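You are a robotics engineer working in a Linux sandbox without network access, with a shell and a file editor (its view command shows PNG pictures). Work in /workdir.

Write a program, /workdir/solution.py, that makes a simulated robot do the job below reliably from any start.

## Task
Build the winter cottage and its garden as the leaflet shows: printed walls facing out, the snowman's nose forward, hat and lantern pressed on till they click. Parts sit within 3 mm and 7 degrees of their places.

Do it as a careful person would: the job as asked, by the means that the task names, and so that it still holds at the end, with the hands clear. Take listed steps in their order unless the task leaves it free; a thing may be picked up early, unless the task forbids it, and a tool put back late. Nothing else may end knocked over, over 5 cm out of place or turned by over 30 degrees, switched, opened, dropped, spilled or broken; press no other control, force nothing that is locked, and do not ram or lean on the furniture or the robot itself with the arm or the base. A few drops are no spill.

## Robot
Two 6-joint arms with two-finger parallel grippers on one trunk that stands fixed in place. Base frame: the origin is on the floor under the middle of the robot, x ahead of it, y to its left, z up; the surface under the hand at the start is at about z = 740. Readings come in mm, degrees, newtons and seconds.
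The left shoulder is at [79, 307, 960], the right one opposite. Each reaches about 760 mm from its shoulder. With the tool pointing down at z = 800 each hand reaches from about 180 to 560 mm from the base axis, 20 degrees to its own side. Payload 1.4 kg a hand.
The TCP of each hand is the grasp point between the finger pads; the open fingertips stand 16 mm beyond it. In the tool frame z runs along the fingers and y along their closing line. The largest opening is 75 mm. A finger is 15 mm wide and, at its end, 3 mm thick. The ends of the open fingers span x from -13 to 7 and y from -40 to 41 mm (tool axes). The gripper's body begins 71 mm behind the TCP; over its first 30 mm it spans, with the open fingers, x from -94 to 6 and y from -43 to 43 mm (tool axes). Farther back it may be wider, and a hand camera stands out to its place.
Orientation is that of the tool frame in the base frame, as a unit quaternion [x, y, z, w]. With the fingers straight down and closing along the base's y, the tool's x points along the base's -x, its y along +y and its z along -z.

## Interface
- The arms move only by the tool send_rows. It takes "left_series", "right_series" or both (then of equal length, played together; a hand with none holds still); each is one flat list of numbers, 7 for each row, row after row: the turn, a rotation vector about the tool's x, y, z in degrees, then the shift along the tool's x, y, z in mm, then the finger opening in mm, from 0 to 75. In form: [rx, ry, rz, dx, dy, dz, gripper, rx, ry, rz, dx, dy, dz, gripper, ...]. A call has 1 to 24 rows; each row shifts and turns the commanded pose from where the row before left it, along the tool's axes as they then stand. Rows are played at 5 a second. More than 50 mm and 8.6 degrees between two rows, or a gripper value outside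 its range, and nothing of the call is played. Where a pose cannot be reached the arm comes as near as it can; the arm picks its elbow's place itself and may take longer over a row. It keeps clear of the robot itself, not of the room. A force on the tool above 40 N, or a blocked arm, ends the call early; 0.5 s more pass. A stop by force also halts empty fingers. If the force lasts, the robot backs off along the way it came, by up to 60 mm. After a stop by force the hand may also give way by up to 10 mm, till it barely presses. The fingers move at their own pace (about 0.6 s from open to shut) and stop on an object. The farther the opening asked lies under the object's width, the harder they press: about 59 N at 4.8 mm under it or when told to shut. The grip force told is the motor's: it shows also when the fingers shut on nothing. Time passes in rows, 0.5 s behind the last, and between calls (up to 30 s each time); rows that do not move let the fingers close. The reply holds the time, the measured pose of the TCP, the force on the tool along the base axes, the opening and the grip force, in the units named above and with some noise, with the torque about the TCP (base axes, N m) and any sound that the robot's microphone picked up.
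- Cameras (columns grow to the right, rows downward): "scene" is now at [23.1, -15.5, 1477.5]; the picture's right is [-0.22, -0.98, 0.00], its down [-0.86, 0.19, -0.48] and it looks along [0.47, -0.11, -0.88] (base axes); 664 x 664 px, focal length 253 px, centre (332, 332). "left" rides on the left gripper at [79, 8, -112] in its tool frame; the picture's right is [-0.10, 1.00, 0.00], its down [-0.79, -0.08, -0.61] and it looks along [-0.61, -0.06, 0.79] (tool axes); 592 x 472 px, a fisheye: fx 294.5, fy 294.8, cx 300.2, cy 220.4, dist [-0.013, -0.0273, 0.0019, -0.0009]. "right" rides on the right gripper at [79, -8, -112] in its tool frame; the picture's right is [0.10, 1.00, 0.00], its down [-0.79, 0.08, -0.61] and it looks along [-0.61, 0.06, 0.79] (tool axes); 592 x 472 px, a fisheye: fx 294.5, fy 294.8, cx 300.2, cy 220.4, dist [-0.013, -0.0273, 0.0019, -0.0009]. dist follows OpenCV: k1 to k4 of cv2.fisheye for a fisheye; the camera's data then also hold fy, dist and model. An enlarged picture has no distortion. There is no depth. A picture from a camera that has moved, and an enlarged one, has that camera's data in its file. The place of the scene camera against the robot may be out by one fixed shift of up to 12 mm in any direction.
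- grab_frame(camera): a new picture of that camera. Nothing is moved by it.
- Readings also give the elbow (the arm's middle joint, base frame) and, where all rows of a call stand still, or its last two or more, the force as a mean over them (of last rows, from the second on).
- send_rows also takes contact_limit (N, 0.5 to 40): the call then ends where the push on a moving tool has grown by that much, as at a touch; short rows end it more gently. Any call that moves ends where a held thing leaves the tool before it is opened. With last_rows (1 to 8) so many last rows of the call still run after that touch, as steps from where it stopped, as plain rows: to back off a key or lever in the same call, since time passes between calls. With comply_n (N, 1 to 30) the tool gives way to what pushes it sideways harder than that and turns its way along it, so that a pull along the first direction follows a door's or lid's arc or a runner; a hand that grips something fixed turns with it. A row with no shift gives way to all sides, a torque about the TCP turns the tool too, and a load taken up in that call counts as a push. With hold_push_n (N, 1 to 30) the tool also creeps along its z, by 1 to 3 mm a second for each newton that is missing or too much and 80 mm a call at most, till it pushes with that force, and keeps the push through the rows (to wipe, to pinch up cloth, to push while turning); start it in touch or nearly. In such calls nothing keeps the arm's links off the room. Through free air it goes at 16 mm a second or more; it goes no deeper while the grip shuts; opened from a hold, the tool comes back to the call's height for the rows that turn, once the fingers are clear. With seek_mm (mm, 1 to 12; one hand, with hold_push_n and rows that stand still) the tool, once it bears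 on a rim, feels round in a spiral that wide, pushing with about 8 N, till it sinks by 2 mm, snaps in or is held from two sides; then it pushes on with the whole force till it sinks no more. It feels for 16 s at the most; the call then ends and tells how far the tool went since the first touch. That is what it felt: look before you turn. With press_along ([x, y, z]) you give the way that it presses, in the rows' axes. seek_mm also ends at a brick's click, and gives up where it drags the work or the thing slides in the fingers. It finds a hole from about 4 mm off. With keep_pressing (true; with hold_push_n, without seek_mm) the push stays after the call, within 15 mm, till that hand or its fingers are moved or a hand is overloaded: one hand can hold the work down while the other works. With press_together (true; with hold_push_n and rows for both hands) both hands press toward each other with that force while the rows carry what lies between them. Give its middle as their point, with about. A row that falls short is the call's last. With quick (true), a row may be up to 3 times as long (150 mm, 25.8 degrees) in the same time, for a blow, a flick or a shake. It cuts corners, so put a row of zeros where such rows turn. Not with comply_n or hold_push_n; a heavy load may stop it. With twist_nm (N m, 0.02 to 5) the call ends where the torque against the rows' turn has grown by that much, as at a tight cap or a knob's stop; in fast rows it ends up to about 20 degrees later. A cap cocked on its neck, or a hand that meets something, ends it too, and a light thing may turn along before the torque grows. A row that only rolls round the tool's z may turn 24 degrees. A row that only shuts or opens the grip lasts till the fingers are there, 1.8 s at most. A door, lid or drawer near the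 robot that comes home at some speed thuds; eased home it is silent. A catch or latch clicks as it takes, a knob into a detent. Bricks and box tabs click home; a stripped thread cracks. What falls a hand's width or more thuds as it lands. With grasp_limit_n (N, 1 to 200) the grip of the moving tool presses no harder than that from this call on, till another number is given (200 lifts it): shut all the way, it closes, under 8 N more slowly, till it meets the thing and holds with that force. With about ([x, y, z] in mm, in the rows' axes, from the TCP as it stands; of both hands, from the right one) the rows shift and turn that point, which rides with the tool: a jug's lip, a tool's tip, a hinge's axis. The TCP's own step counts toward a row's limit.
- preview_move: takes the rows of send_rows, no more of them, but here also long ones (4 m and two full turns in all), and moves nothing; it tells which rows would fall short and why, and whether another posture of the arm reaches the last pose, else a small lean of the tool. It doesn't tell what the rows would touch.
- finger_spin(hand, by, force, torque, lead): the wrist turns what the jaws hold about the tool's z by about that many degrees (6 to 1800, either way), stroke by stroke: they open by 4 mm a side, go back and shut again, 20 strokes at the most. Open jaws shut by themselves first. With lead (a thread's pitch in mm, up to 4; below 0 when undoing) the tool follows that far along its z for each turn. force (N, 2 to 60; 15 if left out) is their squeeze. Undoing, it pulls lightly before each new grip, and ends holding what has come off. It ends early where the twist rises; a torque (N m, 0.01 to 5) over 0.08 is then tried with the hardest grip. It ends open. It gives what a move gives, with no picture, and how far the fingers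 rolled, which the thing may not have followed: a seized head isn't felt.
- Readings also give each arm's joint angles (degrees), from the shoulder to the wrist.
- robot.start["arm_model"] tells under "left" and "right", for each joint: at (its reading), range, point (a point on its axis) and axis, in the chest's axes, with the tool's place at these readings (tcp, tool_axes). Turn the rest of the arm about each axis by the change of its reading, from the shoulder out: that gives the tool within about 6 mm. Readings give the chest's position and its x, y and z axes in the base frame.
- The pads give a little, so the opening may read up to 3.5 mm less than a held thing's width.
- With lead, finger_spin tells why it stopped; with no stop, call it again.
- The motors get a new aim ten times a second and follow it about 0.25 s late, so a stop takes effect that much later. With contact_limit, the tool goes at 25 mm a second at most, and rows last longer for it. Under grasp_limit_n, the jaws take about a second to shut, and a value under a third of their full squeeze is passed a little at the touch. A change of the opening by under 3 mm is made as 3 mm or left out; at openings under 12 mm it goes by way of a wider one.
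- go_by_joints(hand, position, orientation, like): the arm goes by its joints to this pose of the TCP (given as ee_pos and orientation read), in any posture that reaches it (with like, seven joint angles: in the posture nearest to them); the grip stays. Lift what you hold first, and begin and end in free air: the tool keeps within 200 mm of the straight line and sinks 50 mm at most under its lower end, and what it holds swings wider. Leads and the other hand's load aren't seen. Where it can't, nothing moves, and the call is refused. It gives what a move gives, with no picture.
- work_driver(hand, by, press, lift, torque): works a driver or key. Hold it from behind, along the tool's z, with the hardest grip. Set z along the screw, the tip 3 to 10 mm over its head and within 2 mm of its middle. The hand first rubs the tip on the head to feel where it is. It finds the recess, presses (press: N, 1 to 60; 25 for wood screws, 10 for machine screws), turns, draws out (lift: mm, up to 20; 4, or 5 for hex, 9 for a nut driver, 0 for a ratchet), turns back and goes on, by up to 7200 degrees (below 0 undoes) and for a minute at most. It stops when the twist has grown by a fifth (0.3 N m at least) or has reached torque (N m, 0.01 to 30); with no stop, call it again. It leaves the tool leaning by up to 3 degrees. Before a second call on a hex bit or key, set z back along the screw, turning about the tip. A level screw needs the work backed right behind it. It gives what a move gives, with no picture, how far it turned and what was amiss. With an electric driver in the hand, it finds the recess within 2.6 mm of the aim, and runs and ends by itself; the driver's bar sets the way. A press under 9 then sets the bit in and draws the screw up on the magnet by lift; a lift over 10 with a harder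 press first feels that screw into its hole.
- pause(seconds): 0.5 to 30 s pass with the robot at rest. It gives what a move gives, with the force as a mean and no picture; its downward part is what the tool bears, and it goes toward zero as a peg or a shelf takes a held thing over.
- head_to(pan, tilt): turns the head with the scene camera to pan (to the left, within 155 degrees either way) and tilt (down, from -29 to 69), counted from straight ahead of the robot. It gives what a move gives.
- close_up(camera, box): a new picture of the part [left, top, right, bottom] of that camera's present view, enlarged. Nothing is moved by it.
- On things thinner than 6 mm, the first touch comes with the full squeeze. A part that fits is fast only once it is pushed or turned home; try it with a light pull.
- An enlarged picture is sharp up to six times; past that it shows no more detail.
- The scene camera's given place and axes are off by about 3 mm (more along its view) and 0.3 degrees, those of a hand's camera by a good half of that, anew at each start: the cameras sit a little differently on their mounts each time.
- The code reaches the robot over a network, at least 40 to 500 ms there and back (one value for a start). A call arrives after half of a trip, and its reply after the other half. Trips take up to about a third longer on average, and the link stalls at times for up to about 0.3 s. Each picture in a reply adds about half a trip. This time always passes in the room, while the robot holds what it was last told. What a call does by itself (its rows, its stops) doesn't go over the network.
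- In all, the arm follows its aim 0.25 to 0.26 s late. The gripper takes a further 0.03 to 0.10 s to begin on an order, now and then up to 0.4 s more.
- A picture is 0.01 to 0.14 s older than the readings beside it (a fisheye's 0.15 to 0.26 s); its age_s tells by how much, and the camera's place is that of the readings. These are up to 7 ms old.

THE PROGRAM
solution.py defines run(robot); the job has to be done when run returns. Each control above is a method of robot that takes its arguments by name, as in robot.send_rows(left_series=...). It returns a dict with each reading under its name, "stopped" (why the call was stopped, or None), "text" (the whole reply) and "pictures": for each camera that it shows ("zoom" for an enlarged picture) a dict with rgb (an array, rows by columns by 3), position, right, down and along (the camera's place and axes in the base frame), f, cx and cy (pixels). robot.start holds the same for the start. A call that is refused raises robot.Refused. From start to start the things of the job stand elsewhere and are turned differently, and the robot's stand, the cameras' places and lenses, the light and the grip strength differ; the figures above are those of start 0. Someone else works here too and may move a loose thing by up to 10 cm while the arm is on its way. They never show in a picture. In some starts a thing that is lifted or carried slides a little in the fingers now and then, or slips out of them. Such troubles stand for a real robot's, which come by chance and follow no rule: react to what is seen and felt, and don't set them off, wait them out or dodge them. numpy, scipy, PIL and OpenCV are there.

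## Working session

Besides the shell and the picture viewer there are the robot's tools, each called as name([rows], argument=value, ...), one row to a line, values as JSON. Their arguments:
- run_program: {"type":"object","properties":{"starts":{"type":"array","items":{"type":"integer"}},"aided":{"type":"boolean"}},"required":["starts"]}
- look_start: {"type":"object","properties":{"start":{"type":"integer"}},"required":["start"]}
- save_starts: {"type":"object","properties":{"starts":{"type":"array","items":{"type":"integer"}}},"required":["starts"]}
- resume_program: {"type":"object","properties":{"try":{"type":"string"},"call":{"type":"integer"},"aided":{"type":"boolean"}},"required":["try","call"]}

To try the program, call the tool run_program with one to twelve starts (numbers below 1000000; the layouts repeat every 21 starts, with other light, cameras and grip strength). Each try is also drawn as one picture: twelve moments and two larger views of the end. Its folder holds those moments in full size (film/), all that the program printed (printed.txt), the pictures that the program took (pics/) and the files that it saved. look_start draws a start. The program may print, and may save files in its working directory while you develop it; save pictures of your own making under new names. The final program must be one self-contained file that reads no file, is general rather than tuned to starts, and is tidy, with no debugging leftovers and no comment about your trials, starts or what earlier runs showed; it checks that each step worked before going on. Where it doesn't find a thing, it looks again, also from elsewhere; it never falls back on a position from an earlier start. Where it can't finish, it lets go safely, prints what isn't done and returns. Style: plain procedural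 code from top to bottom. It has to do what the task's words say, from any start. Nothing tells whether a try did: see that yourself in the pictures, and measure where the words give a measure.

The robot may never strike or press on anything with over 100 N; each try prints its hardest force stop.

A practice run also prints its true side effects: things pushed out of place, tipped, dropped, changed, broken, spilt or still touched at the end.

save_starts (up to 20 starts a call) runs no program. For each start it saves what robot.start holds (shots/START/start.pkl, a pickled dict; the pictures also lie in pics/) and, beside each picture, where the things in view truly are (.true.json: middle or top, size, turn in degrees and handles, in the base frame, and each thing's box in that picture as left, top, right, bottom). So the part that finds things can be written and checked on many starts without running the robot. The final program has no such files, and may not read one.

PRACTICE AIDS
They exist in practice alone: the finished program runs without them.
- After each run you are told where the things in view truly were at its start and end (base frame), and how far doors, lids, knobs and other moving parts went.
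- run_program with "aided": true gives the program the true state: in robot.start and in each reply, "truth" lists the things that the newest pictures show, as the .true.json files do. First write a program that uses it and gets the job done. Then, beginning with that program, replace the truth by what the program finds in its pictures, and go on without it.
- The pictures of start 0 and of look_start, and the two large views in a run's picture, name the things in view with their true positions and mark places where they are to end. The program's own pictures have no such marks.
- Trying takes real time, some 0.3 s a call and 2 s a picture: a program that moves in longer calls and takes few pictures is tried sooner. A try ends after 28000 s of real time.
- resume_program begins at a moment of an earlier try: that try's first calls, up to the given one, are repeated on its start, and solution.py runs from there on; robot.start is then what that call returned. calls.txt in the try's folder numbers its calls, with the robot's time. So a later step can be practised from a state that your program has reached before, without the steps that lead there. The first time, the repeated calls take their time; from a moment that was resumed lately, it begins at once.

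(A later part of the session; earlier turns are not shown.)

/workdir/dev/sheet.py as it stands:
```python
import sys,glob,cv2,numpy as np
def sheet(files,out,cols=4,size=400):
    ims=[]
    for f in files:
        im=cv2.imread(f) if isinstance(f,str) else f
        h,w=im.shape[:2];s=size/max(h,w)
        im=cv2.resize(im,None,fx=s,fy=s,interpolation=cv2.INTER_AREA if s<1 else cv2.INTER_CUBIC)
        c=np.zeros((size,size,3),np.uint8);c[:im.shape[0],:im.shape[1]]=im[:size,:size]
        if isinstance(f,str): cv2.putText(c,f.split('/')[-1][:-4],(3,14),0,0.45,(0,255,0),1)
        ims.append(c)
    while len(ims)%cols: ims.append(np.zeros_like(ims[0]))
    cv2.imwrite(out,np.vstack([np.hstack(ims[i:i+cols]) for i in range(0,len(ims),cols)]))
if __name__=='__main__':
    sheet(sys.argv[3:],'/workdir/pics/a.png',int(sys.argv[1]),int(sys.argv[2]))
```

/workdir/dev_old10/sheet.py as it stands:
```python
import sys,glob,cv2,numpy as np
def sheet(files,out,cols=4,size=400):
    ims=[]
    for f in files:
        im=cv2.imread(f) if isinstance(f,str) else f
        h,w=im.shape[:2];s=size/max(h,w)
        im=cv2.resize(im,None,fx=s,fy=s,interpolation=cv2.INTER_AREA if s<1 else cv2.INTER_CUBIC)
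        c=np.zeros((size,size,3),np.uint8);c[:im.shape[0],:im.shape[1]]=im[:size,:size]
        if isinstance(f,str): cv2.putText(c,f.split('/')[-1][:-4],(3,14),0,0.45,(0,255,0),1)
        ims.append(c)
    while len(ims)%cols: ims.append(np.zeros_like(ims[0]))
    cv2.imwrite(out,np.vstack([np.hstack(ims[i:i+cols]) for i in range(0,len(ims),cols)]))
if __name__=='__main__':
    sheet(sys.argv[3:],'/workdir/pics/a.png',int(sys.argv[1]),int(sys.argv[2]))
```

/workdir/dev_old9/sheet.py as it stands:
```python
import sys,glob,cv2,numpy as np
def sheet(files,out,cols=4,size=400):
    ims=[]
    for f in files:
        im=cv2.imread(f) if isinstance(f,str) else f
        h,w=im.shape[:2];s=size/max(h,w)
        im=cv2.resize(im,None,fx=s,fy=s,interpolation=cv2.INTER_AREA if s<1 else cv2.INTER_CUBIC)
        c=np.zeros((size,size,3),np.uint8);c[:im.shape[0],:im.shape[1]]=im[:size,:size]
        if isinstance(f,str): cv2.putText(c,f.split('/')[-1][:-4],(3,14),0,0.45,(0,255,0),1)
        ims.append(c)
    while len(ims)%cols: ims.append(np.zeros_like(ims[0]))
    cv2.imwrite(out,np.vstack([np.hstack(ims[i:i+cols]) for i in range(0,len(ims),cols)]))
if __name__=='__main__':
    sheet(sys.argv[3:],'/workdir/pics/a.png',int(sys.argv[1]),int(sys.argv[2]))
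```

```bash
cd /workdir/dev; cat room.py; cat look.py
```

```text
# ---------------------------------------------------------------- room for the hand

MAP_CORNER, MAP_SIZE = np.array([0, -750]), (950, 1450)
CLOUDS = {}
PLATE = whole([solid(box(-120, 164, -432, 432, 789, 860))], [], [], None, [])  # it carries the arms


def hand_cloud(hand, opening):
    """Points all over the hand and wrist, in the tool's axes."""
    key = hand, int(np.ceil(opening / 2))
    if key not in CLOUDS:
        pieces = [piece["corners"] for piece in hand_shape(hand, 2 * key[1])["solids"]]
        pieces += [np.vstack([ring(r, z, 8, (89, 11 * SIDE[hand])) for r, z in ball(18, -123, -141, -105)]),
                   np.vstack([ring(42, z, 8, (-44, 0)) for z in (-205, -145)])]
        CLOUDS[key] = np.vstack([np.vstack([corners, surface_points(corners, 5 if corners[:, 2].max() > 0 else 10)[:, :3]])
                                 for corners in pieces])
    return CLOUDS[key]


def placed(poses, cloud):
    return cloud @ poses[:, :3, :3].transpose(0, 2, 1) + poses[:, None, :3, 3]


def at_trunk(points, margin, plate_only=False):
    """Whether any of each row of points lies at the plate that carries the arms, under it, or at their shoulders."""
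    x, y, z = np.moveaxis(points, -1, 0)
    plate = (x < 164 + margin) & (np.abs(y) < 432 + margin) & (z < 860 + margin) & (z > (789 - margin) * plate_only)
    return (plate | (np.hypot(x - 72, np.abs(y) - 300) < 54 + margin) & (z > 850) & (z < 1020)).any(-1)


def meets_trunk(arm, poses, cloud, leeway=0, plate_only=False):
    """Whether the hand at each pose is too near the robot's body, either truly or as its motors read it."""
    points = placed(poses, cloud)
    meets = at_trunk(points, -2 - leeway, plate_only)
    for k in np.nonzero(at_trunk(points, 40) & ~meets)[0]:
        read = forward(arm["hand"], joints_for(arm, poses[k]) - arm["errors"][OFFSETS])
        meets[k] = at_trunk(apply(read, cloud), 10 - 1.5 * leeway, plate_only)
    return meets


def laden_cloud(cell, arm, opening):
    """Points all over the hand and what it holds, in the tool's axes."""
    cloud = hand_cloud(arm["hand"], max(arm["width"], opening))
    if arm["holds"]:
        thing = cell["things"][arm["holds"]]
        cloud = np.vstack([cloud, apply(thing["grip"], thing["form"]["skin"][::2, :3])])
    return cloud


def off_trunk(cell, arm, T):
    """The tool pose T, drawn forward as far as it takes to have the hand out from under the plate."""
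    poses = np.array([pose(None, (x, 0, 0)) @ T for x in range(0, 49, 4)])
    return poses[meets_trunk(arm, poses, laden_cloud(cell, arm, arm["opening"])[::2], 1).argmin()]


def relief(thing):
    """The top of a thing in mm over the table, on a grid of 1 mm: (where it lies on the map, heights)."""
    if thing.get("relief") is None or thing["relief"][0] is not thing["T"]:
        corners = apply(thing["T"], thing["form"]["corners"])[:, :2] - MAP_CORNER
        low = np.clip(corners.min(0), 0, MAP_SIZE).astype(int)
        high = np.clip(corners.max(0) + 2, 0, MAP_SIZE).astype(int)
        x, y = np.meshgrid(*(np.arange(a, b, dtype=np.float32) + c for a, b, c in zip(low, high, MAP_CORNER)), indexing="ij")
        heights = np.zeros(x.shape, np.float32)
        for piece in thing["form"]["solids"]:
            normals = piece["normals"] @ thing["T"][:3, :3].T
            top, bottom = np.full(x.shape, np.inf), np.full(x.shape, -np.inf)
            for (nx, ny, nz), offset in zip(normals, piece["offsets"] - normals @ thing["T"][:3, 3] - 0.3):
                z = -(nx * x + ny * y + offset) / (nz if abs(nz) > 1e-6 else 1e-6)
                top, bottom = (np.minimum(top, z), bottom) if nz > -1e-6 else (top, np.maximum(bottom, z))
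            heights = np.maximum(heights, np.where(top >= bottom, top - TABLE, 0))
        thing["relief"] = thing["T"], np.s_[low[0]:high[0], low[1]:high[1]], heights.clip(0, 235).round().astype(np.uint8)
    return thing["relief"][1:]


def height_map(cell, but=()):
    """The height of everything over the table; the neighbours' things at both sides count as a low wall."""
    heights = np.zeros(MAP_SIZE, np.uint8)
    if "band" in cell:
        heights[:, :int(cell["band"][0] - MAP_CORNER[1])] = heights[:, int(cell["band"][1] - MAP_CORNER[1]):] = 38
    for thing in standing(cell, but).values():
        where, top = relief(thing)
        heights[where] = np.maximum(heights[where], top)
    return heights


def widened(heights, by):
    return cv2.dilate(heights, cv2.getStructuringElement(cv2.MORPH_ELLIPSE, (2 * by + 1,) * 2))


def height_at(heights, points):
    i, j = (np.clip(points[..., k] - MAP_CORNER[k] + 0.5, 0, MAP_SIZE[k] - 1).astype(np.int32) for k in (0, 1))
    return heights[i, j] + np.float32(TABLE)


def room_maps(cell, but=()):
    """Height maps with a growing gap kept round the parts; the first must never be entered."""
    heights = height_map(cell, but)
    boards = height_map(cell, [name for name in cell["things"] if name not in BOARDS])
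    parts = np.where(heights > boards, heights, 0)
    return np.stack([np.maximum(widened(boards, gap), np.where(widened(parts, gap) > 0, widened(parts, gap) + gap, 0))
                     for gap in (2, 4, 7, 11)], -1)


def strain(arm, poses, leeway=0):
    """How awkward these tool poses are for the arm; infinite where it doesn't reach them with room to spare."""
    places = wrist_place(arm["hand"], inv(stand(arm)) @ poses)
    q = joints_at(places) - arm["errors"][OFFSETS]
    spare = np.minimum(q - JOINT_RANGE[:, 0], JOINT_RANGE[:, 1] - q) - (3, 3, 3, 9, 12, 5)
    spare[:, 0] = np.minimum(spare[:, 0], 2 * (82 - q[:, 0]))
    spare[:, 2] = REACH - np.hypot(places[:, 1], np.maximum(np.abs(places[:, 2]), places[:, 2] + 15))
    cost = np.exp(-spare.clip(0) / 12) @ (3, 3, 10, 3, 3, 3) + ((q[:, 4] - 90) / 60) ** 2 + 0.3 * (q[:, 5] / 90) ** 2
    return np.where((spare > -leeway * np.array([1, 1, 4, 2, 2, 1])).all(1) & (places[:, 1] > 90 - 5 * leeway), cost, np.inf)


def in_reach(arm, T):
    """The tool pose T, tipped toward or away from the shoulder as far as it takes to have it well in reach."""
    axis = np.cross(T[:3, 3] - (79, 307 * SIDE[arm["hand"]], 0), (0, 0, 1))
    twist = np.radians(np.hstack([0, 0, 0, axis / np.linalg.norm(axis)]))
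    poses = np.array([shifted(T, T[:3, 3], angle * twist) for angle in sorted(range(10, -11, -2), key=abs)])
    return poses[np.isfinite(strain(arm, poses, 1)).argmax()]


def blindness(arm, poses, maps):
    """For each tool pose, the share of the camera's view of the fingers that something stands in."""
    targets = np.array([(0, 0, 12), (25, 0, 12), (-25, 0, 12), (0, 25, 12), (0, -25, 12)])
    lines = np.linspace(0.65 * targets + 0.35 * arm["seat"][:3, 3], arm["seat"][:3, 3], 10, axis=1)
    points = placed(poses, lines.reshape(-1, 3)).reshape(len(poses), *lines.shape)
    return ((height_at(maps[..., 0], points) > points[..., 2]).any(2) | at_trunk(points, 10, True)).mean(1)


def pose_costs(arm, poses, opening, maps, leeway=0):
    """The cost of having the open hand at each pose, having come from above.

    Leeway eases the margins of a plan, and lets a hand that leans toward the trunk reach under the plate.
    """
    cost = strain(arm, poses, leeway)
    cloud = hand_cloud(arm["hand"], opening).astype(np.float32)
    for group in np.array_split(np.nonzero(np.isfinite(cost))[0], 1 + len(cost) // 400):
        points = placed(poses[group].astype(np.float32), cloud)
        inside = height_at(maps, points) + 0.5 - 0.7 * leeway > points[..., 2:]
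        swinging, inside = inside[:, cloud[:, 2] < -35].any(1), inside.any(1)
        cost[group] += np.where(inside[:, 0], np.inf, inside[:, 1:] @ (3, 1.5, 0.5) + swinging[:, 1:3] @ (7, 1.5))
        group = group[~inside[:, 0]]
        cost[group] += 10 * blindness(arm, poses[group], maps) ** 2
        group = group[meets_trunk(arm, poses[group], cloud[::4], leeway)]
        slips_under = (leeway > 0) & (poses[group, 0, 2] < -0.45) & ~meets_trunk(arm, poses[group], cloud[::2], leeway, True)
        cost[group] += np.where(slips_under, 3 + 20 * np.abs(poses[group, 0, 1]), np.inf)
    return cost


# ---------------------------------------------------------------- looking

LOOSENESS = {"roof": ((1, 2.5), (1.5, 1.5, 2)), "snowman head": ((0.5, 0.5), (1, 1, 10))}  # mm and degrees, in its place


def zoom_box(lens, points, least):
    uv = project(lens, points)
    half = np.clip((uv.max(0) - uv.min(0)).max() / 2, least, 200)
    middle = np.clip((uv.max(0) + uv.min(0)) / 2, half, np.array(lens["rgb"].shape[1::-1]) - half)
    return [int(n) for n in np.hstack([middle - half, middle + half])]


def hand_view(cell, arm, points=None):
    """What a hand's camera sees: all of it, or enlarged round these points."""
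    hand, T = arm["hand"], camera_pose(arm)
    if points is None:
        picture = cell["robot"].grab_frame(camera=hand)["pictures"][hand]
    else:
        box = zoom_box(dict(arm["lens"], T=T), points, 50)
        picture = cell["robot"].close_up(camera=hand, box=box)["pictures"]["zoom"]
    view = dict(make_view(picture), T=T)
    if "wood" in arm:
        view["wood"] = arm["wood"]
    return view


def hand_screens(cell, arm, with_load=True):
    T = tool_pose(arm)
    screens = [(hand_shape(arm["hand"], arm["width"] + 0.5), T, 1.5), (PLATE, np.eye(4), 5)]
    if arm["holds"] and with_load:
        thing = cell["things"][arm["holds"]]
        screens.append((thing["form"], T @ thing["grip"], 2.0))
    return screens


def around(form, T, margin):
    """Points that span a shape with a margin."""
    low, high = form["corners"].min(0) - margin, form["corners"].max(0) + margin
    return apply(T, box(*np.stack([low, high], 1).ravel()))


def move_board(cell, name, T):
    """Gives a board a new place on the table, and with it all that stands in it."""
    T = pose(turn("z", heading(T)), (T[0, 3], T[1, 3], TABLE + BOARDS[name]))
    change = T @ inv(cell["things"][name]["T"])
    for other, thing in standing(cell).items():
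        if other == name or thing["on"] == name:
            thing["T"] = T if other == name else change @ thing["T"]


def board_marks(cell, name, screens):
    """The edges that show where a board is: its own, and those of the parts that wait in the rack or the holder."""
    members = [other for other, thing in standing(cell).items() if other == name or name != "base" and thing["on"] == name]
    screens = screens_of(cell, members, 1.5) + screens
    back = inv(cell["things"][name]["T"])
    members = [(cell["things"][other]["form"], back @ cell["things"][other]["T"]) for other in members]

    def marks(view, T):
        placed = [(form, T @ P, -0.2) for form, P in members]
        return np.vstack([visible_marks(form, P, view["T"][:3, 3], screens + placed[:k] + placed[k + 1:])
                          for k, (form, P, _) in enumerate(placed)])
    return marks


def sight_board(cell, arm, views, name, pivot, tries=3):
    """Finds a board in the hand's pictures, and shares what is amiss between the board and the arm's errors.

    The later tries allow for more: that the arm is known less well, and that the board has been shifted.
    """
    board, marks, known = cell["things"][name], board_marks(cell, name, hand_screens(cell, arm)), arm["doubt"]
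    loose = np.diag((0.12 * ERRORS) ** 2)
    loose[PASSING, PASSING] = 0.28 ** 2 * np.eye(6)
    plans = [(0, 0.25, 0.05), (1, 0.25, 0.05)] if name == "base" else [(0, 1.2, 0.4), (0, 6, 2)]
    for loosened, shift, angle in (([(0, 6, 2)] if board["shifted"] else plans) + [(1, 12, 3)])[:tries]:
        arm["doubt"], own = known + loosened * loose, spread((shift, shift, 0.15), (0.05, 0.05, angle))
        before = camera_doubt(arm, pivot) + own
        found = fit(views, marks, board["T"], pivot, 2 * before)
        trace_board(name, found, arm, views, marks, pivot)
        if found["count"] < 12:
            arm["doubt"] = known
            return True
        if found["share"] > 0.55 - 0.07 * loosened and found["surprise"] < 3.2:
            break
    else:
        arm["doubt"] = known
        return False
    for last in (False, True):
        if last:
            found = fit(views, marks, board["T"], pivot, before, False)
        doubt = arm["doubt"]
        learn_errors(arm, pivot, own, found)
        arm["doubt"] = arm["doubt"] if last else doubt
        move_board(cell, name, shifted(board["T"], pivot, own @ np.linalg.solve(before, found["twist"])))
        for view in views:
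            view["T"] = camera_pose(arm)
    board["shifted"] = False
    return True


def sight_boards(cell, arm, view, pivot):
    """Takes the camera's bearings from the board that a picture shows best."""
    counts = {}
    for name in BOARDS:
        marks = board_marks(cell, name, hand_screens(cell, arm))(view, cell["things"][name]["T"])
        counts[name] = in_picture(view, project(view, marks[:, :3])).sum()
    name = max(counts, key=lambda name: counts[name] * (3 if name == "base" else 1))
    if counts[name] > 70:
        sight_board(cell, arm, [view], name, pivot, 1)


def sight_thing(cell, arm, view, name, T, doubt):
    """Fits a standing thing to a hand's picture, starting at T."""
    form = cell["things"][name]["form"]
    screens = screens_of(cell, [name]) + hand_screens(cell, arm)
    found = fit_shape([view], form, T, doubt, screens)
    found["colour"] = colour_match(view, form, found["T"], screens)[0]
    trace(name, found, [view], form, found["T"], screens)
    return found


def sight_seated(cell, arm, name, on, place, rise):
    """Fits a part to its place in a board or on a pin; it may lean, and stand too high by about so many mm.

    Returns the fit, or None if the board itself isn't where it was thought.
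    """
    thing = cell["things"][name]
    if not sight_board(cell, arm, [hand_view(cell, arm)], on if on in BOARDS else "base", pose_on(cell, on, place)[:3, 3]):
        return None
    T = pose_on(cell, on, place)
    shift, angles = LOOSENESS.get(thing["kind"], ((0.4, 0.3), (2, 0.5, 0.3)) if thing["kind"] in FLAT else ((0.5, 0.5), 1))
    swing = carried(np.eye(6), T[:3, 3], middle_of(thing, T))
    close = hand_view(cell, arm, around(thing["form"], T, 9))
    turned = by_its_nose(close, T) if name == "snowman head" else None
    T = T if turned is None else turned
    found = sight_thing(cell, arm, close, name, T, swing @ spread(shift + (rise,), angles, T[:3, :3]) @ swing.T)
    if found["share"] < 0.5 and thing["kind"] in HOLES:
        leaning = sight_thing(cell, arm, close, name, T, swing @ spread((1.5, 1.5, 3), (10, 10, 0.1)) @ swing.T)
        found = leaning if leaning["share"] > max(0.55, found["share"] + 0.15) else found
    found["shows"] = found["count"] >= 12 and (found["share"] > 0.4 or found["share"] > 0.3 and found["colour"] > 0.5)
    return found


def worth_of(found):
    return found["colour"] * (0.2 + found["share"])


def lying_flat(cell, name, T, eye):
    """The resting pose that looks like T from the eye; None if the part may lean on something there."""
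    thing = cell["things"][name]
    ups = np.vstack([(turn("x", a) @ turn("y", b))[2] @ likenesses(thing["kind"])[:, :3, :3] for a, b in RESTS[thing["kind"]][2]])
    up, middle = ups[(ups @ T[2, :3]).argmax()], middle_of(thing, T)
    flat = at_rest(thing["form"], T[:3, :3] @ rot(np.cross(up, T[2, :3])), ground(cell, middle))
    low = middle_of(thing, flat)
    flat[:2, 3] += (eye + (middle - eye) * (low[2] - eye[2]) / (middle[2] - eye[2]) - low)[:2]
    under = height_at(widened(height_map(cell, [name]), 2), apply(flat, thing["form"]["skin"][:, :3]))
    return flat if np.ptp(under) < 2 and up @ T[2, :3] > 0.96 and name != "snowman head" else None


def sight_loose(cell, arm, name):
    """Looks at a part that lies loose. Tells whether it is about as thought; if not, it is looked for nearby.

    One that has fallen against something takes two looks to know its pose.
    """
    thing, wide = cell["things"][name], hand_view(cell, arm)
    form, known = thing["form"], thing["doubt"]
    sight_boards(cell, arm, wide, middle_of(thing))
    screens = screens_of(cell, [name]) + hand_screens(cell, arm)
    if covered(screens, wide["T"][:3, 3], apply(thing["T"], form["skin"][::5, :3])).mean() > 0.75:
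        say("HIDDEN", name)
        return False
    near = match_near(wide, form, [match_near(wide, form, [thing["T"]], 9, screens)[1]], 2.4, screens)[1]
    upright = abs(near[2, 2]) > 0.999
    close = hand_view(cell, arm, around(form, near, 9))
    doubt = spread((3, 3, 0.2), (0.3, 0.3, 0.1 if thing["kind"] in ROUND and upright else 6))
    if thing["fallen"] and not upright:
        doubt = spread(4, 7) if known is None else known + spread(1, 1)
    doubt = doubt + 0.5 * camera_doubt(arm, middle_of(thing, near))
    found = max((sight_thing(cell, arm, close, name, T, doubt) for T in (near, thing["T"])), key=worth_of)
    turned = by_its_nose(close, found["T"]) if name == "snowman head" and near[2, 2] > 0.99 else found["T"]
    if turned is not None and apart(thing, turned, found["T"])[2] > 5:
        found = sight_thing(cell, arm, close, name, turned, doubt)
    if found["share"] < 0.5 or worth_of(found) < 0.3:
        score, other, on = max((find_part(cell, view, name, hand_screens(cell, arm)) for view in (close, wide)),
                               key=lambda entry: entry[0])
        say("other", name, "%.2f against %.2f" % (score, worth_of(found)), None if other is None else apart(thing, found["T"], other).round())
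        if score > max(worth_of(found) + 0.05, 0.2):
            _, shift, angle = apart(thing, found["T"], other)
            if shift < 5 and angle < 12:
                found = sight_thing(cell, arm, close, name, other, doubt)
            elif shift < 135:
                thing.update(T=other, on=on, sure=False, doubt=None)
                return False
    if found["share"] < 0.35 or worth_of(found) < (0.08 if found["share"] > 0.62 else 0.2):
        forget(thing)
        return False
    flat = lying_flat(cell, name, found["T"], close["T"][:3, 3]) if thing["fallen"] and not upright else None
    if flat is not None:
        doubt = spread((3, 3, 0.3), (1.5, 1.5, 4)) + 0.5 * camera_doubt(arm, middle_of(thing, flat))
        flat = sight_thing(cell, arm, close, name, flat, doubt)
        found = flat if flat["share"] > 0.8 * found["share"] else found
    settled = upright or known is not None or found is flat or not thing["fallen"]
    thing.update(T=found["T"], haunts=[], doubt=2 * found["cov"], sure=settled and (thing["sure"] or turned is not None))
    return thing["sure"]


def sight_part(cell, arm, name):
    """Looks at a part from the hand over it and corrects its place. Tells whether it is about where it was thought."""
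    thing = cell["things"][name]
    if thing["on"] is None:
        return sight_loose(cell, arm, name)
    board = thing["on"]
    found = sight_seated(cell, arm, name, board, inv(cell["things"][board]["T"]) @ thing["T"], 0.4)
    if found is None:
        find_board_again(cell, board)
    elif found["shows"]:
        thing.update(T=found["T"], unseen=0)
        return True
    else:
        thing["unseen"] += 1
        if thing["unseen"] % 3 == 0:
            forget(thing)
    return False


def sight_load(cell, arm, view, wary):
    """Fits the held part to a picture: where it was gripped, or else where it may have slid to."""
    thing, T = cell["things"][arm["holds"]], tool_pose(arm)
    screens = screens_of(cell) + hand_screens(cell, arm, False)
    pinch, start = apply(T, (0, 0, thing["pad"])), T @ thing["gripped"]
    askew = 1.5 if thing["kind"] in BULGING else 0.7
    spin = spread(0, (0, 0, 10 * (arm["holds"] == "snowman head")), start[:3, :3])
    fits = []
    for shift, angle in (((1, 0.6, 1), (askew, 1.5, askew)), ((4, 0.8, 4), (2 * askew, 8, 2 * askew))):
        found = fit([view], lambda _, now: visible_marks(thing["form"], now, view["T"][:3, 3], screens),
                    start, pinch, spread(shift, angle, T[:3, :3]) + spin)
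        trace("held " + arm["holds"], found, [view], thing["form"], found["T"], screens)
        fits.append(found)
        if found["share"] > max(0.55, 0.85 * thing["showed"]) and found["surprise"] < 3 and not wary:
            break
    slid = fits[-1]["share"] > fits[0]["share"] + (0.03 if wary else 0.2)
    if fits[slid]["share"] > 0.35:
        if slid != thing["slid"]:
            say("SLID", slid)
            thing.update(slid=slid, trim=np.zeros(3), touches=0)
        thing.update(grip=pose(None, thing["trim"]) @ inv(T) @ fits[slid]["T"], showed=fits[slid]["share"])


# ---------------------------------------------------------------- surveying and searching

def scene_views(cell):
    """The table as the head sees it with the arms out of the way: enlarged piece by piece, and whole."""
    park(cell)
    wide = make_view(cell["robot"].grab_frame(camera="scene")["pictures"]["scene"])
    tiles = []
    for x in (580, 310):
        for y in (400, 120, -160, -440):
            box = zoom_box(wide, [(x, y, 750)], 0.25 * wide["f"])
            tiles.append(make_view(cell["robot"].close_up(camera="scene", box=box)["pictures"]["zoom"]))
    views = mosaic(tiles), wide
    for view in views:
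        view["T"] = cell["level"] @ view["T"]
    return views


def survey(cell):
    """Finds the boards, the leaflet and the loose parts. The base, level on the table, sets the frame for all."""
    cell.update(things={}, level=np.eye(4))
    view, wide = scene_views(cell)
    T = find_board(view, cell["forms"]["base"], "snow", 150, (0, 0, 0), TABLE + BOARDS["base"], range(0, 360, 10), 8)
    if T is None:
        return False
    eye = view["T"][:3, 3]
    level = pose(turn("z", heading(T)), eye + (T[:3, 3] - eye) * (TABLE + BOARDS["base"] - eye[2]) / (T[2, 3] - eye[2]))
    cell["level"] = level @ inv(T)
    view["T"], wide["T"] = cell["level"] @ view["T"], cell["level"] @ wide["T"]
    add_thing(cell, "base", "base", level)
    if not (find_rack(cell, view) and find_holder(cell, view)):
        return False
    find_leaflet(cell, wide)
    for name in LOOSE:
        add_thing(cell, name, name, None)
        score, T, on = find_part(cell, view, name)
        say("survey", name, round(score, 2), on, None if T is None else T[:3, 3].round())
        if score > 0.2:
            usual = abs(T[2, 2] - np.cos(np.radians(RESTS[name][2][0][1]))) < 0.2
            cell["things"][name].update(T=T, on=on, sure=score > 0.42 and usual and name != "snowman head")
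    sides = np.hstack([apply(thing["T"], thing["form"]["corners"])[:, 1]
                       for name, thing in standing(cell).items() if thing["sure"] or name not in LOOSE])
    cell["band"] = sides.min() - 25, sides.max() + 25
    cell["front"] = find_front(view, cell["band"])
    return True


def viewpoints(cell, arm, point, distances, offsets=((0, 0),)):
    """Tool poses from which a hand's camera sees a point, with room under the hand, and their costs."""
    bearing = np.degrees(np.arctan2(point[1] - 300 * SIDE[arm["hand"]], point[0] - 60))
    poses = np.array([pose(R, point - far * R @ (-0.3, 0, 0.95) + turn("z", bearing) @ (ahead, aside, 0))
                      for spin in range(-120, 121, 30) for lean in (-15, 0, 15, 30) for roll in (-25, 0, 25)
                      for R in [turn("z", bearing + spin) @ turn("y", -lean) @ turn("x", roll) @ DOWN]
                      for far in distances for ahead, aside in offsets])
    return poses, pose_costs(arm, lifted(poses, -25), 75, room_maps(cell)) + strain(arm, lifted(poses, 10))


def calibrate(cell, arm):
    """Looks at the base from several postures, to learn how the arm's links stand off their motors."""
    base, used = cell["things"]["base"]["T"][:3, 3], np.zeros((0, 6))
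    offsets = [(ahead, aside) for ahead in (-110, -40, 40) for aside in (-70, 70)]
    park(cell, arm)
    for k in range(5):
        poses, costs = viewpoints(cell, arm, base + (0, 0, 10), (140, 190), offsets)
        joints = inverse(arm["hand"], poses) / (15, 15, 20, 20, 20, 45)
        worth = -costs if k == 0 else np.linalg.norm(joints[:, None] - used, axis=2).min(1) - 0.25 * costs
        used = np.vstack([used, joints[worth.argmax()]])
        travel(cell, arm, poses[worth.argmax()], 75)
        view = hand_view(cell, arm)
        if sight_board(cell, arm, [view], "base", base) and "wood" not in arm:
            arm["wood"] = wood_colour(view)


def look_at(cell, points, distances, eyes):
    """Takes a hand to where its camera sees these points best, away from the places in eyes. Returns the arm or None."""
    screens, choices = screens_of(cell, (), -0.3), []
    for arm in cell["arms"].values():
        poses, costs = viewpoints(cell, arm, points.mean(0), distances)
        for k in np.argsort(costs)[:120:2]:
            eye = (poses[k] @ arm["seat"])[:3, 3]
            unseen = covered(screens, eye, points) | at_trunk(np.linspace(points, eye, 20, axis=1), 3, True)
            again = sum(np.exp(-(np.linalg.norm(eye - other) / 90) ** 2) for other in eyes)
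            way = np.linalg.norm(eye - points.mean(0)) / 60 + np.linalg.norm(eye - camera_pose(arm)[:3, 3]) / 400
            choices.append((0.4 * costs[k] + 12 * unseen.mean() + 8 * again + way, arm, poses[k]))
    cost, arm, T = min(choices, key=lambda choice: choice[0])
    if not np.isfinite(cost):
        return None
    park(cell, arm)
    eyes.append((T @ arm["seat"])[:3, 3])
    return arm if travel(cell, arm, T, 75) else None


def look_at_part(cell, name, eyes):
    thing = cell["things"][name]
    marks = thing["form"]["marks"][:, :3]
    return look_at(cell, apply(thing["T"], marks[::1 + len(marks) // 60]), (70, 110, 160), eyes)


def confirm(cell, name):
    """Looks at a part from close by, and again where it then seems to be. Tells whether its place is known."""
    thing, eyes = cell["things"][name], []
    for _ in range(6):
        arm = None if thing["T"] is None else look_at_part(cell, name, eyes)
        if arm and sight_part(cell, arm, name):
            side = middle_of(thing)[1]
            cell["band"] = min(cell["band"][0], side - 45), max(cell["band"][1], side + 45)
            return True
    if thing["T"] is not None:
        forget(thing)
    return False


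def search(cell, name):
    """Looks for a part: where it may have stuck, from the head, then by the hands from place to place."""
    thing = cell["things"][name]
    while thing["haunts"]:
        on, place = thing["haunts"].pop()
        thing.update(T=pose_on(cell, on, place), on=on if on in BOARDS else "base", unseen=1)
        if confirm(cell, name):
            return True
    last = (cell["front"], 0, TABLE) if thing["last"] is None else middle_of(thing, thing["last"]) * (1, 1, 0) + (0, 0, TABLE)
    places = grid(cell["front"] + 10, 700, cell["band"][0] + 70, cell["band"][1], 170, TABLE).reshape(-1, 3)
    for place in [None, last] + sorted(places, key=lambda p: np.linalg.norm((p - last) * (2, 1, 1))):
        if place is None:
            view, screens = scene_views(cell)[0], []
        else:
            arm = look_at(cell, ring(55, TABLE + 25, 12, place[:2]), (130, 180), [])
            if arm is None:
                continue
            view, screens = hand_view(cell, arm), hand_screens(cell, arm)
            sight_boards(cell, arm, view, np.array(place))
        score, T, on = find_part(cell, view, name, screens)
        say("search", name, place, round(score, 2), T if T is None else T[:3, 3], on)
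        if score > 0.16:
            thing.update(T=T, on=on, sure=False, doubt=None)
            if confirm(cell, name):
                return True
    return False


def find_board_again(cell, name):
    """Looks from the head for a board that isn't where it was thought. Tells whether it was found."""
    view, marks = scene_views(cell)[0], board_marks(cell, name, [])
    for angle in (0, 22, -22):
        T = cell["things"][name]["T"] @ pose(turn("z", angle))
        fits = [fit([view], marks, pose(None, shift) @ T, T[:3, 3] + shift, spread((22, 22, 0.3), (0.1, 0.1, 9)))
                for shift in grid(-90, 90, -90, 90, 45).reshape(-1, 3)]
        T = max(fits, key=lambda found: found["share"])["T"]
        found = fit([view], marks, T, T[:3, 3], spread((3, 3, 0.3), (0.1, 0.1, 1.5)))
        say("search", name, round(found["share"], 2), (found["T"] - cell["things"][name]["T"])[:3, 3])
        if found["share"] > 0.5:
            move_board(cell, name, found["T"])
            return True
    cell["mishaps"] += 2
    return False
```

```bash
cd /workdir; cat dev/survey.py; ls runs/038_start134/pics | head -12; python3 dev/sheet.py 3 500 runs/038_start134/fit_0048_tea_light.jpg runs/038_start134/fit_0161_tea_light.jpg runs/038_start124/fit_0049_snowman_head.jpg runs/038_start136/fit_0153_tea_light.jpg runs/038_start133/fit_0791_snowman_head.jpg $(ls runs/038_start134/pics/*scene.png | head -1)
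```

```text
# ---------------------------------------------------------------- what stands where

BOARDS = {"base": 18, "rack": 16, "holder": 12}
HOLDER_DEPTH = 7
RESTS = {  # the telling colour, the size of its blob, and the ways a part may rest: its turn about x and about y
    "tea light": ("white", 36, [(0, 0), (0, 90), (0, 135)]),
    "roof": ("purple", 90, [(0, 0), (90, 0), (0, 135)]),
    "green tree": ("green", 34, [(0, 0), (0, 99)]), "teal tree": ("teal", 30, [(0, 0), (0, 101)]),
    "gold tree": ("gold", 24, [(0, 0), (0, 103)]),
    "snowman body": ("red", 14, [(0, 0), (0, 77)]), "lamp post": ("black", 18, [(0, 0), (0, 92)]),
    "lantern": ("yellow", 14, [(0, 83), (0, 0), (0, 137)]),
    "snowman head": ("white", 22, [(0, 0), (0, 90), (-90, 0)]),
    "hat": ("black", 18, [(0, 0), (0, 180), (0, 106)]),
    "gate post": ("red", 20, [(0, 90), (0, 0)]), "fence": ("white", 40, [(90, 0), (-90, 0)]),
    "side wall": ("blue", 55, [(-90, 0)]), "door gable": ("blue", 70, [(-90, 0)]),
    "window gable": ("blue", 70, [(-90, 0)])}
LOOSE = ("roof", "green tree", "teal tree", "snowman body", "tea light", "gold tree", "snowman head", "lamp post",
         "lantern", "hat")
WALLS = ("side wall", "door gable", "window gable")
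BULGING = ("snowman head", "snowman body", "green tree", "teal tree", "gold tree")  # the pads don't line these up
ROUND = ("tea light", "green tree", "teal tree", "gold tree", "snowman body", "lamp post", "lantern", "hat")


def add_thing(cell, name, kind, T, on=None):
    cell["things"][name] = {"kind": kind, "form": cell["forms"][kind], "T": T, "on": on, "home": T, "last": T, "done": False,
                            "failed takes": [], "failed puts": [], "failed stops": [], "haunts": [], "not at": [],
                            "unseen": 0, "sure": False, "fallen": False, "shifted": False, "doubt": None}


def standing(cell, but=()):
    """The things whose place is known and that no hand holds."""
    return {name: thing for name, thing in cell["things"].items()
            if name not in but and thing["T"] is not None and thing["on"] not in SIDE}


def screens_of(cell, but=(), margin=1.0):
    return [(thing["form"], thing["T"], -0.2 if name in BOARDS else margin)
            for name, thing in standing(cell, but).items()]


def ground(cell, points):
    """The height of the table or board under each point."""
    z = np.full(np.shape(points)[:-1], TABLE)
    for name, thing in standing(cell).items():
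        if name in BOARDS:
            local = np.abs(apply(inv(thing["T"]), points)[..., :2])
            z = np.where((local < thing["form"]["corners"].max(0)[:2]).all(-1), thing["T"][2, 3], z)
    return z


def at_rest(form, R, z):
    return pose(R, (0, 0, z - (form["corners"] @ R[2]).min()))


def on_table(cell, view, spot, size, screens):
    """Whether a spot lies on a board or amid this table's wood, rather than on the leaflet or at a neighbour's."""
    if ground(cell, spot) > TABLE:
        return True
    around = ring(min(0.6 * size + 12, 50), spot[2], 36, spot[:2])
    around = around[~covered(screens, view["T"][:3, 3], around) & in_picture(view, project(view, around))]
    return size > 50 or len(around) > 8 and np.mean(likeness(view, around[None], ["wood"]) > 0.3) > 0.35


def at_hole(cell, view, spot):
    """Whether the line of sight through a spot ends in one of the base's dark holes."""
    T, eye = cell["things"]["base"]["T"], view["T"][:3, 3]
    end = apply(inv(T), eye + (spot - eye) * (T[2, 3] - eye[2]) / (spot[2] - eye[2]))
    return np.linalg.norm(np.array(list(HOLES.values()) + GATE) - end[:2], axis=1).min() < 8


def overlaps(cell, name, T):
    """Whether a part at T would reach into another one."""
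    points = apply(T, cell["things"][name]["form"]["skin"][:, :3])
    return any(np.mean(distance_to(other["form"]["solids"], apply(inv(other["T"]), points)) < -1) > 0.08
               for other in standing(cell, [name] + list(BOARDS)).values() if other["sure"] or other["on"])


def middle_of(thing, T=None):
    return apply(thing["T"] if T is None else T, thing["form"]["centre"])


def trust(thing, T):
    """A factor that falls with each close look that didn't find the part about there."""
    return 0.55 ** sum(np.linalg.norm((middle_of(thing, T) - place)[:2]) < 14 for place in thing["not at"])


def forget(thing):
    """Notes that a part isn't where it was thought."""
    thing["not at"].append(middle_of(thing))
    thing.update(last=thing["T"], T=None, on=None, doubt=None, fallen=thing["fallen"] or thing["on"] is not None)


def resting_poses(cell, view, name, spot, level, screens):
    """The ways in which a part may rest with its telling colour at a spot: (score, pose, None, how likely that is)."""
    thing = cell["things"][name]
    form, (material, size, rests) = thing["form"], RESTS[thing["kind"]]
    reach, found = max(size, form["radius"]), []
    for k, (a, b) in enumerate(rests):
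        start = at_rest(form, turn("x", a) @ turn("y", b), spot[2] - level)
        upright = thing["kind"] in ROUND and abs(start[2, 2]) > 0.99
        yaws = [0] if upright else range(0, 360, 20)
        tries = [match_near(view, form, [onto_spot(view, form, material, pose(turn("z", yaw)) @ start, spot)],
                            0.25 * reach, screens) for yaw in yaws]
        order = np.argsort([-score for score, _ in tries])
        other_way = [i for i in order if thing["fallen"] and 4 < abs(i - order[0]) < 14]
        for _, T in [tries[i] for i in [order[0]] + other_way[:1]]:
            poses = [shifted(T, apply(T, form["centre"]), np.radians([0, 0, 0, 0, 0, angle])) for angle in (0, -7, 7)]
            score, T = match_near(view, form, poses[:len(yaws)], 0.08 * reach, screens)
            T[2, 3] += ground(cell, apply(T, form["centre"])) + level - spot[2]
            found.append((score, T, None, 0.75 if (upright if thing["fallen"] else k > 0) else 1.0))
    return found


def find_part(cell, view, name, screens=()):
    """Looks for a part all over a view: (score, pose, what it stands in). Only one that fell may lie on the base."""
    thing = cell["things"][name]
    form, (material, size, rests) = thing["form"], RESTS[thing["kind"]]
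    screens = list(screens) + screens_of(cell, [name], 2.0)
    patch = form["skin"][form["materials"] == material, :3].mean(0)
    level = apply(at_rest(form, turn("x", rests[0][0]) @ turn("y", rests[0][1]), 0), patch)[2]
    limit = np.inf if thing["fallen"] and material != "white" else TABLE + BOARDS["base"]
    spots = colour_spots(view, material, size, lambda p: (ground(cell, p) + level) * (ground(cell, p) < limit), screens, 30)
    spots = [spot for spot in spots
             if on_table(cell, view, spot, size, screens) and not (material == "black" and at_hole(cell, view, spot))]
    found = [entry for spot in spots[:4 + len(thing["not at"])] for entry in resting_poses(cell, view, name, spot, level, screens)]
    if thing["kind"] in HOLES:
        for x, y in HOLDER_HOLES:
            T = cell["things"]["holder"]["T"] @ pose(None, (x, y, -HOLDER_DEPTH))
            found.append(match_near(view, form, [T], 1.5, screens) + ("holder", 1.2))
    judged = [(0.0, None, None)]
    for score, T, on, habit in sorted(found, key=lambda entry: -entry[0] * entry[3] * trust(thing, entry[1]))[:6]:
        if score > max(0.15, judged[0][0]):
            tilt, rise = (0.2, 0.3) if abs(T[2, 2]) > 0.99 else (6, 2) if thing["fallen"] else (2, 0.3)
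            edges = fit_shape([view], form, T, spread((2.5, 2.5, rise), (tilt, tilt, 6)), screens)
            score = colour_match(view, form, edges["T"], screens)[0] * (0.2 + edges["share"]) * habit * trust(thing, T)
            score *= 0.4 if overlaps(cell, name, edges["T"]) else 1
            judged = sorted(judged + [(score, edges["T"], on)], key=lambda entry: -entry[0])
    return judged[0]


def by_its_nose(view, T):
    """An upright head at T, turned to where the picture shows its nose; None if the nose doesn't show."""
    poses = T @ np.array([pose(turn("z", angle)) for angle in range(0, 360, 3)])
    orange = likeness(view, placed(poses, np.array([(0, -r, 8.3) for r in (12, 13, 14, 15)])), ["orange"]).mean(1)
    orange = gaussian_filter1d(orange, 1.2, mode="wrap")
    say("nose %.2f median %.2f turn %d" % (orange.max(), np.median(orange), 3 * orange.argmax()))
    return poses[orange.argmax()] if orange.max() > np.median(orange) + 0.25 else None


def find_rack(cell, view):
    """Finds the rack, and tells the walls in it apart by their prints."""
    forms = cell["forms"]
    kinds = ["side wall", "side wall", "door gable", "window gable"] + ["fence"] * 4
    slots = [pose(None, (x, y, 0)) for x, y in RACK_SLOTS]
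    filled = joined([(forms["rack"], np.eye(4))] + [(forms[kind], T) for kind, T in zip(kinds, slots)])
    T = find_board(view, filled, "blue", 100, (-52, 10, 35), TABLE + BOARDS["rack"], range(-190, 11, 10))
    if T is None:
        return False
    add_thing(cell, "rack", "rack", T)
    for i, slot in enumerate(slots):
        if i < 4:
            screens = screens_of(cell)
            kinds[i] = max(WALLS, key=lambda kind: colour_match(view, forms[kind], T @ slot, screens)[0]
                           + 0.25 * (kind == kinds[i]))
        number = " %d" % kinds[:i + 1].count(kinds[i]) if kinds[i] in ("side wall", "fence") else ""
        add_thing(cell, kinds[i] + number, kinds[i], T @ slot, "rack")
    return all(name in cell["things"] for name in ("door gable", "window gable", "side wall 2"))


def find_holder(cell, view):
    forms = cell["forms"]
    holes = [pose(None, (x, y, -HOLDER_DEPTH)) for x, y in HOLDER_POSTS]
    filled = joined([(forms["holder"], np.eye(4))] + [(forms["gate post"], T) for T in holes])
    T = find_board(view, filled, "red", 20, HOLDER_POSTS[0] + (18,), TABLE + BOARDS["holder"], range(-202, 23, 8))
    if T is not None:
        add_thing(cell, "holder", "holder", T)
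        for i, hole in enumerate(holes):
            add_thing(cell, "gate post %d" % (i + 1), "gate post", T @ hole, "holder")
    return T is not None


def find_front(view, band):
    """How far ahead the table begins."""
    points = grid(150, 450, *band, 5, TABLE)
    wood = cv2.erode((likeness(view, points, ["wood"]) > 0.3).astype(np.uint8), np.ones((3, 3)))
    return np.percentile(points[wood.argmax(0), 0, 0], 75)


def find_leaflet(cell, view):
    form, screens = cell["forms"]["leaflet"], screens_of(cell)
    back = apply(cell["things"]["base"]["T"], cell["forms"]["base"]["corners"])[:, 0].max()
    fits = [fit_shape([view], form, pose(turn("z", -93), (back + x, y, TABLE)), spread((25, 30, 0.5), (0.5, 0.5, 6)), screens)
            for x in (50, 120) for y in (-160, -90, -20, 50)]
    T = max(fits, key=lambda found: found["share"])["T"]
    add_thing(cell, "leaflet", "leaflet", fit_shape([view], form, T, spread((8, 8, 0.5), (0.5, 0.5, 2)), screens)["T"])
000_left.json
000_left.png
000_right.json
000_right.png
000_scene.json
000_scene.png
007_scene.json
007_scene.png
008_zoom.json
008_zoom.png
009_zoom.json
009_zoom.png
```

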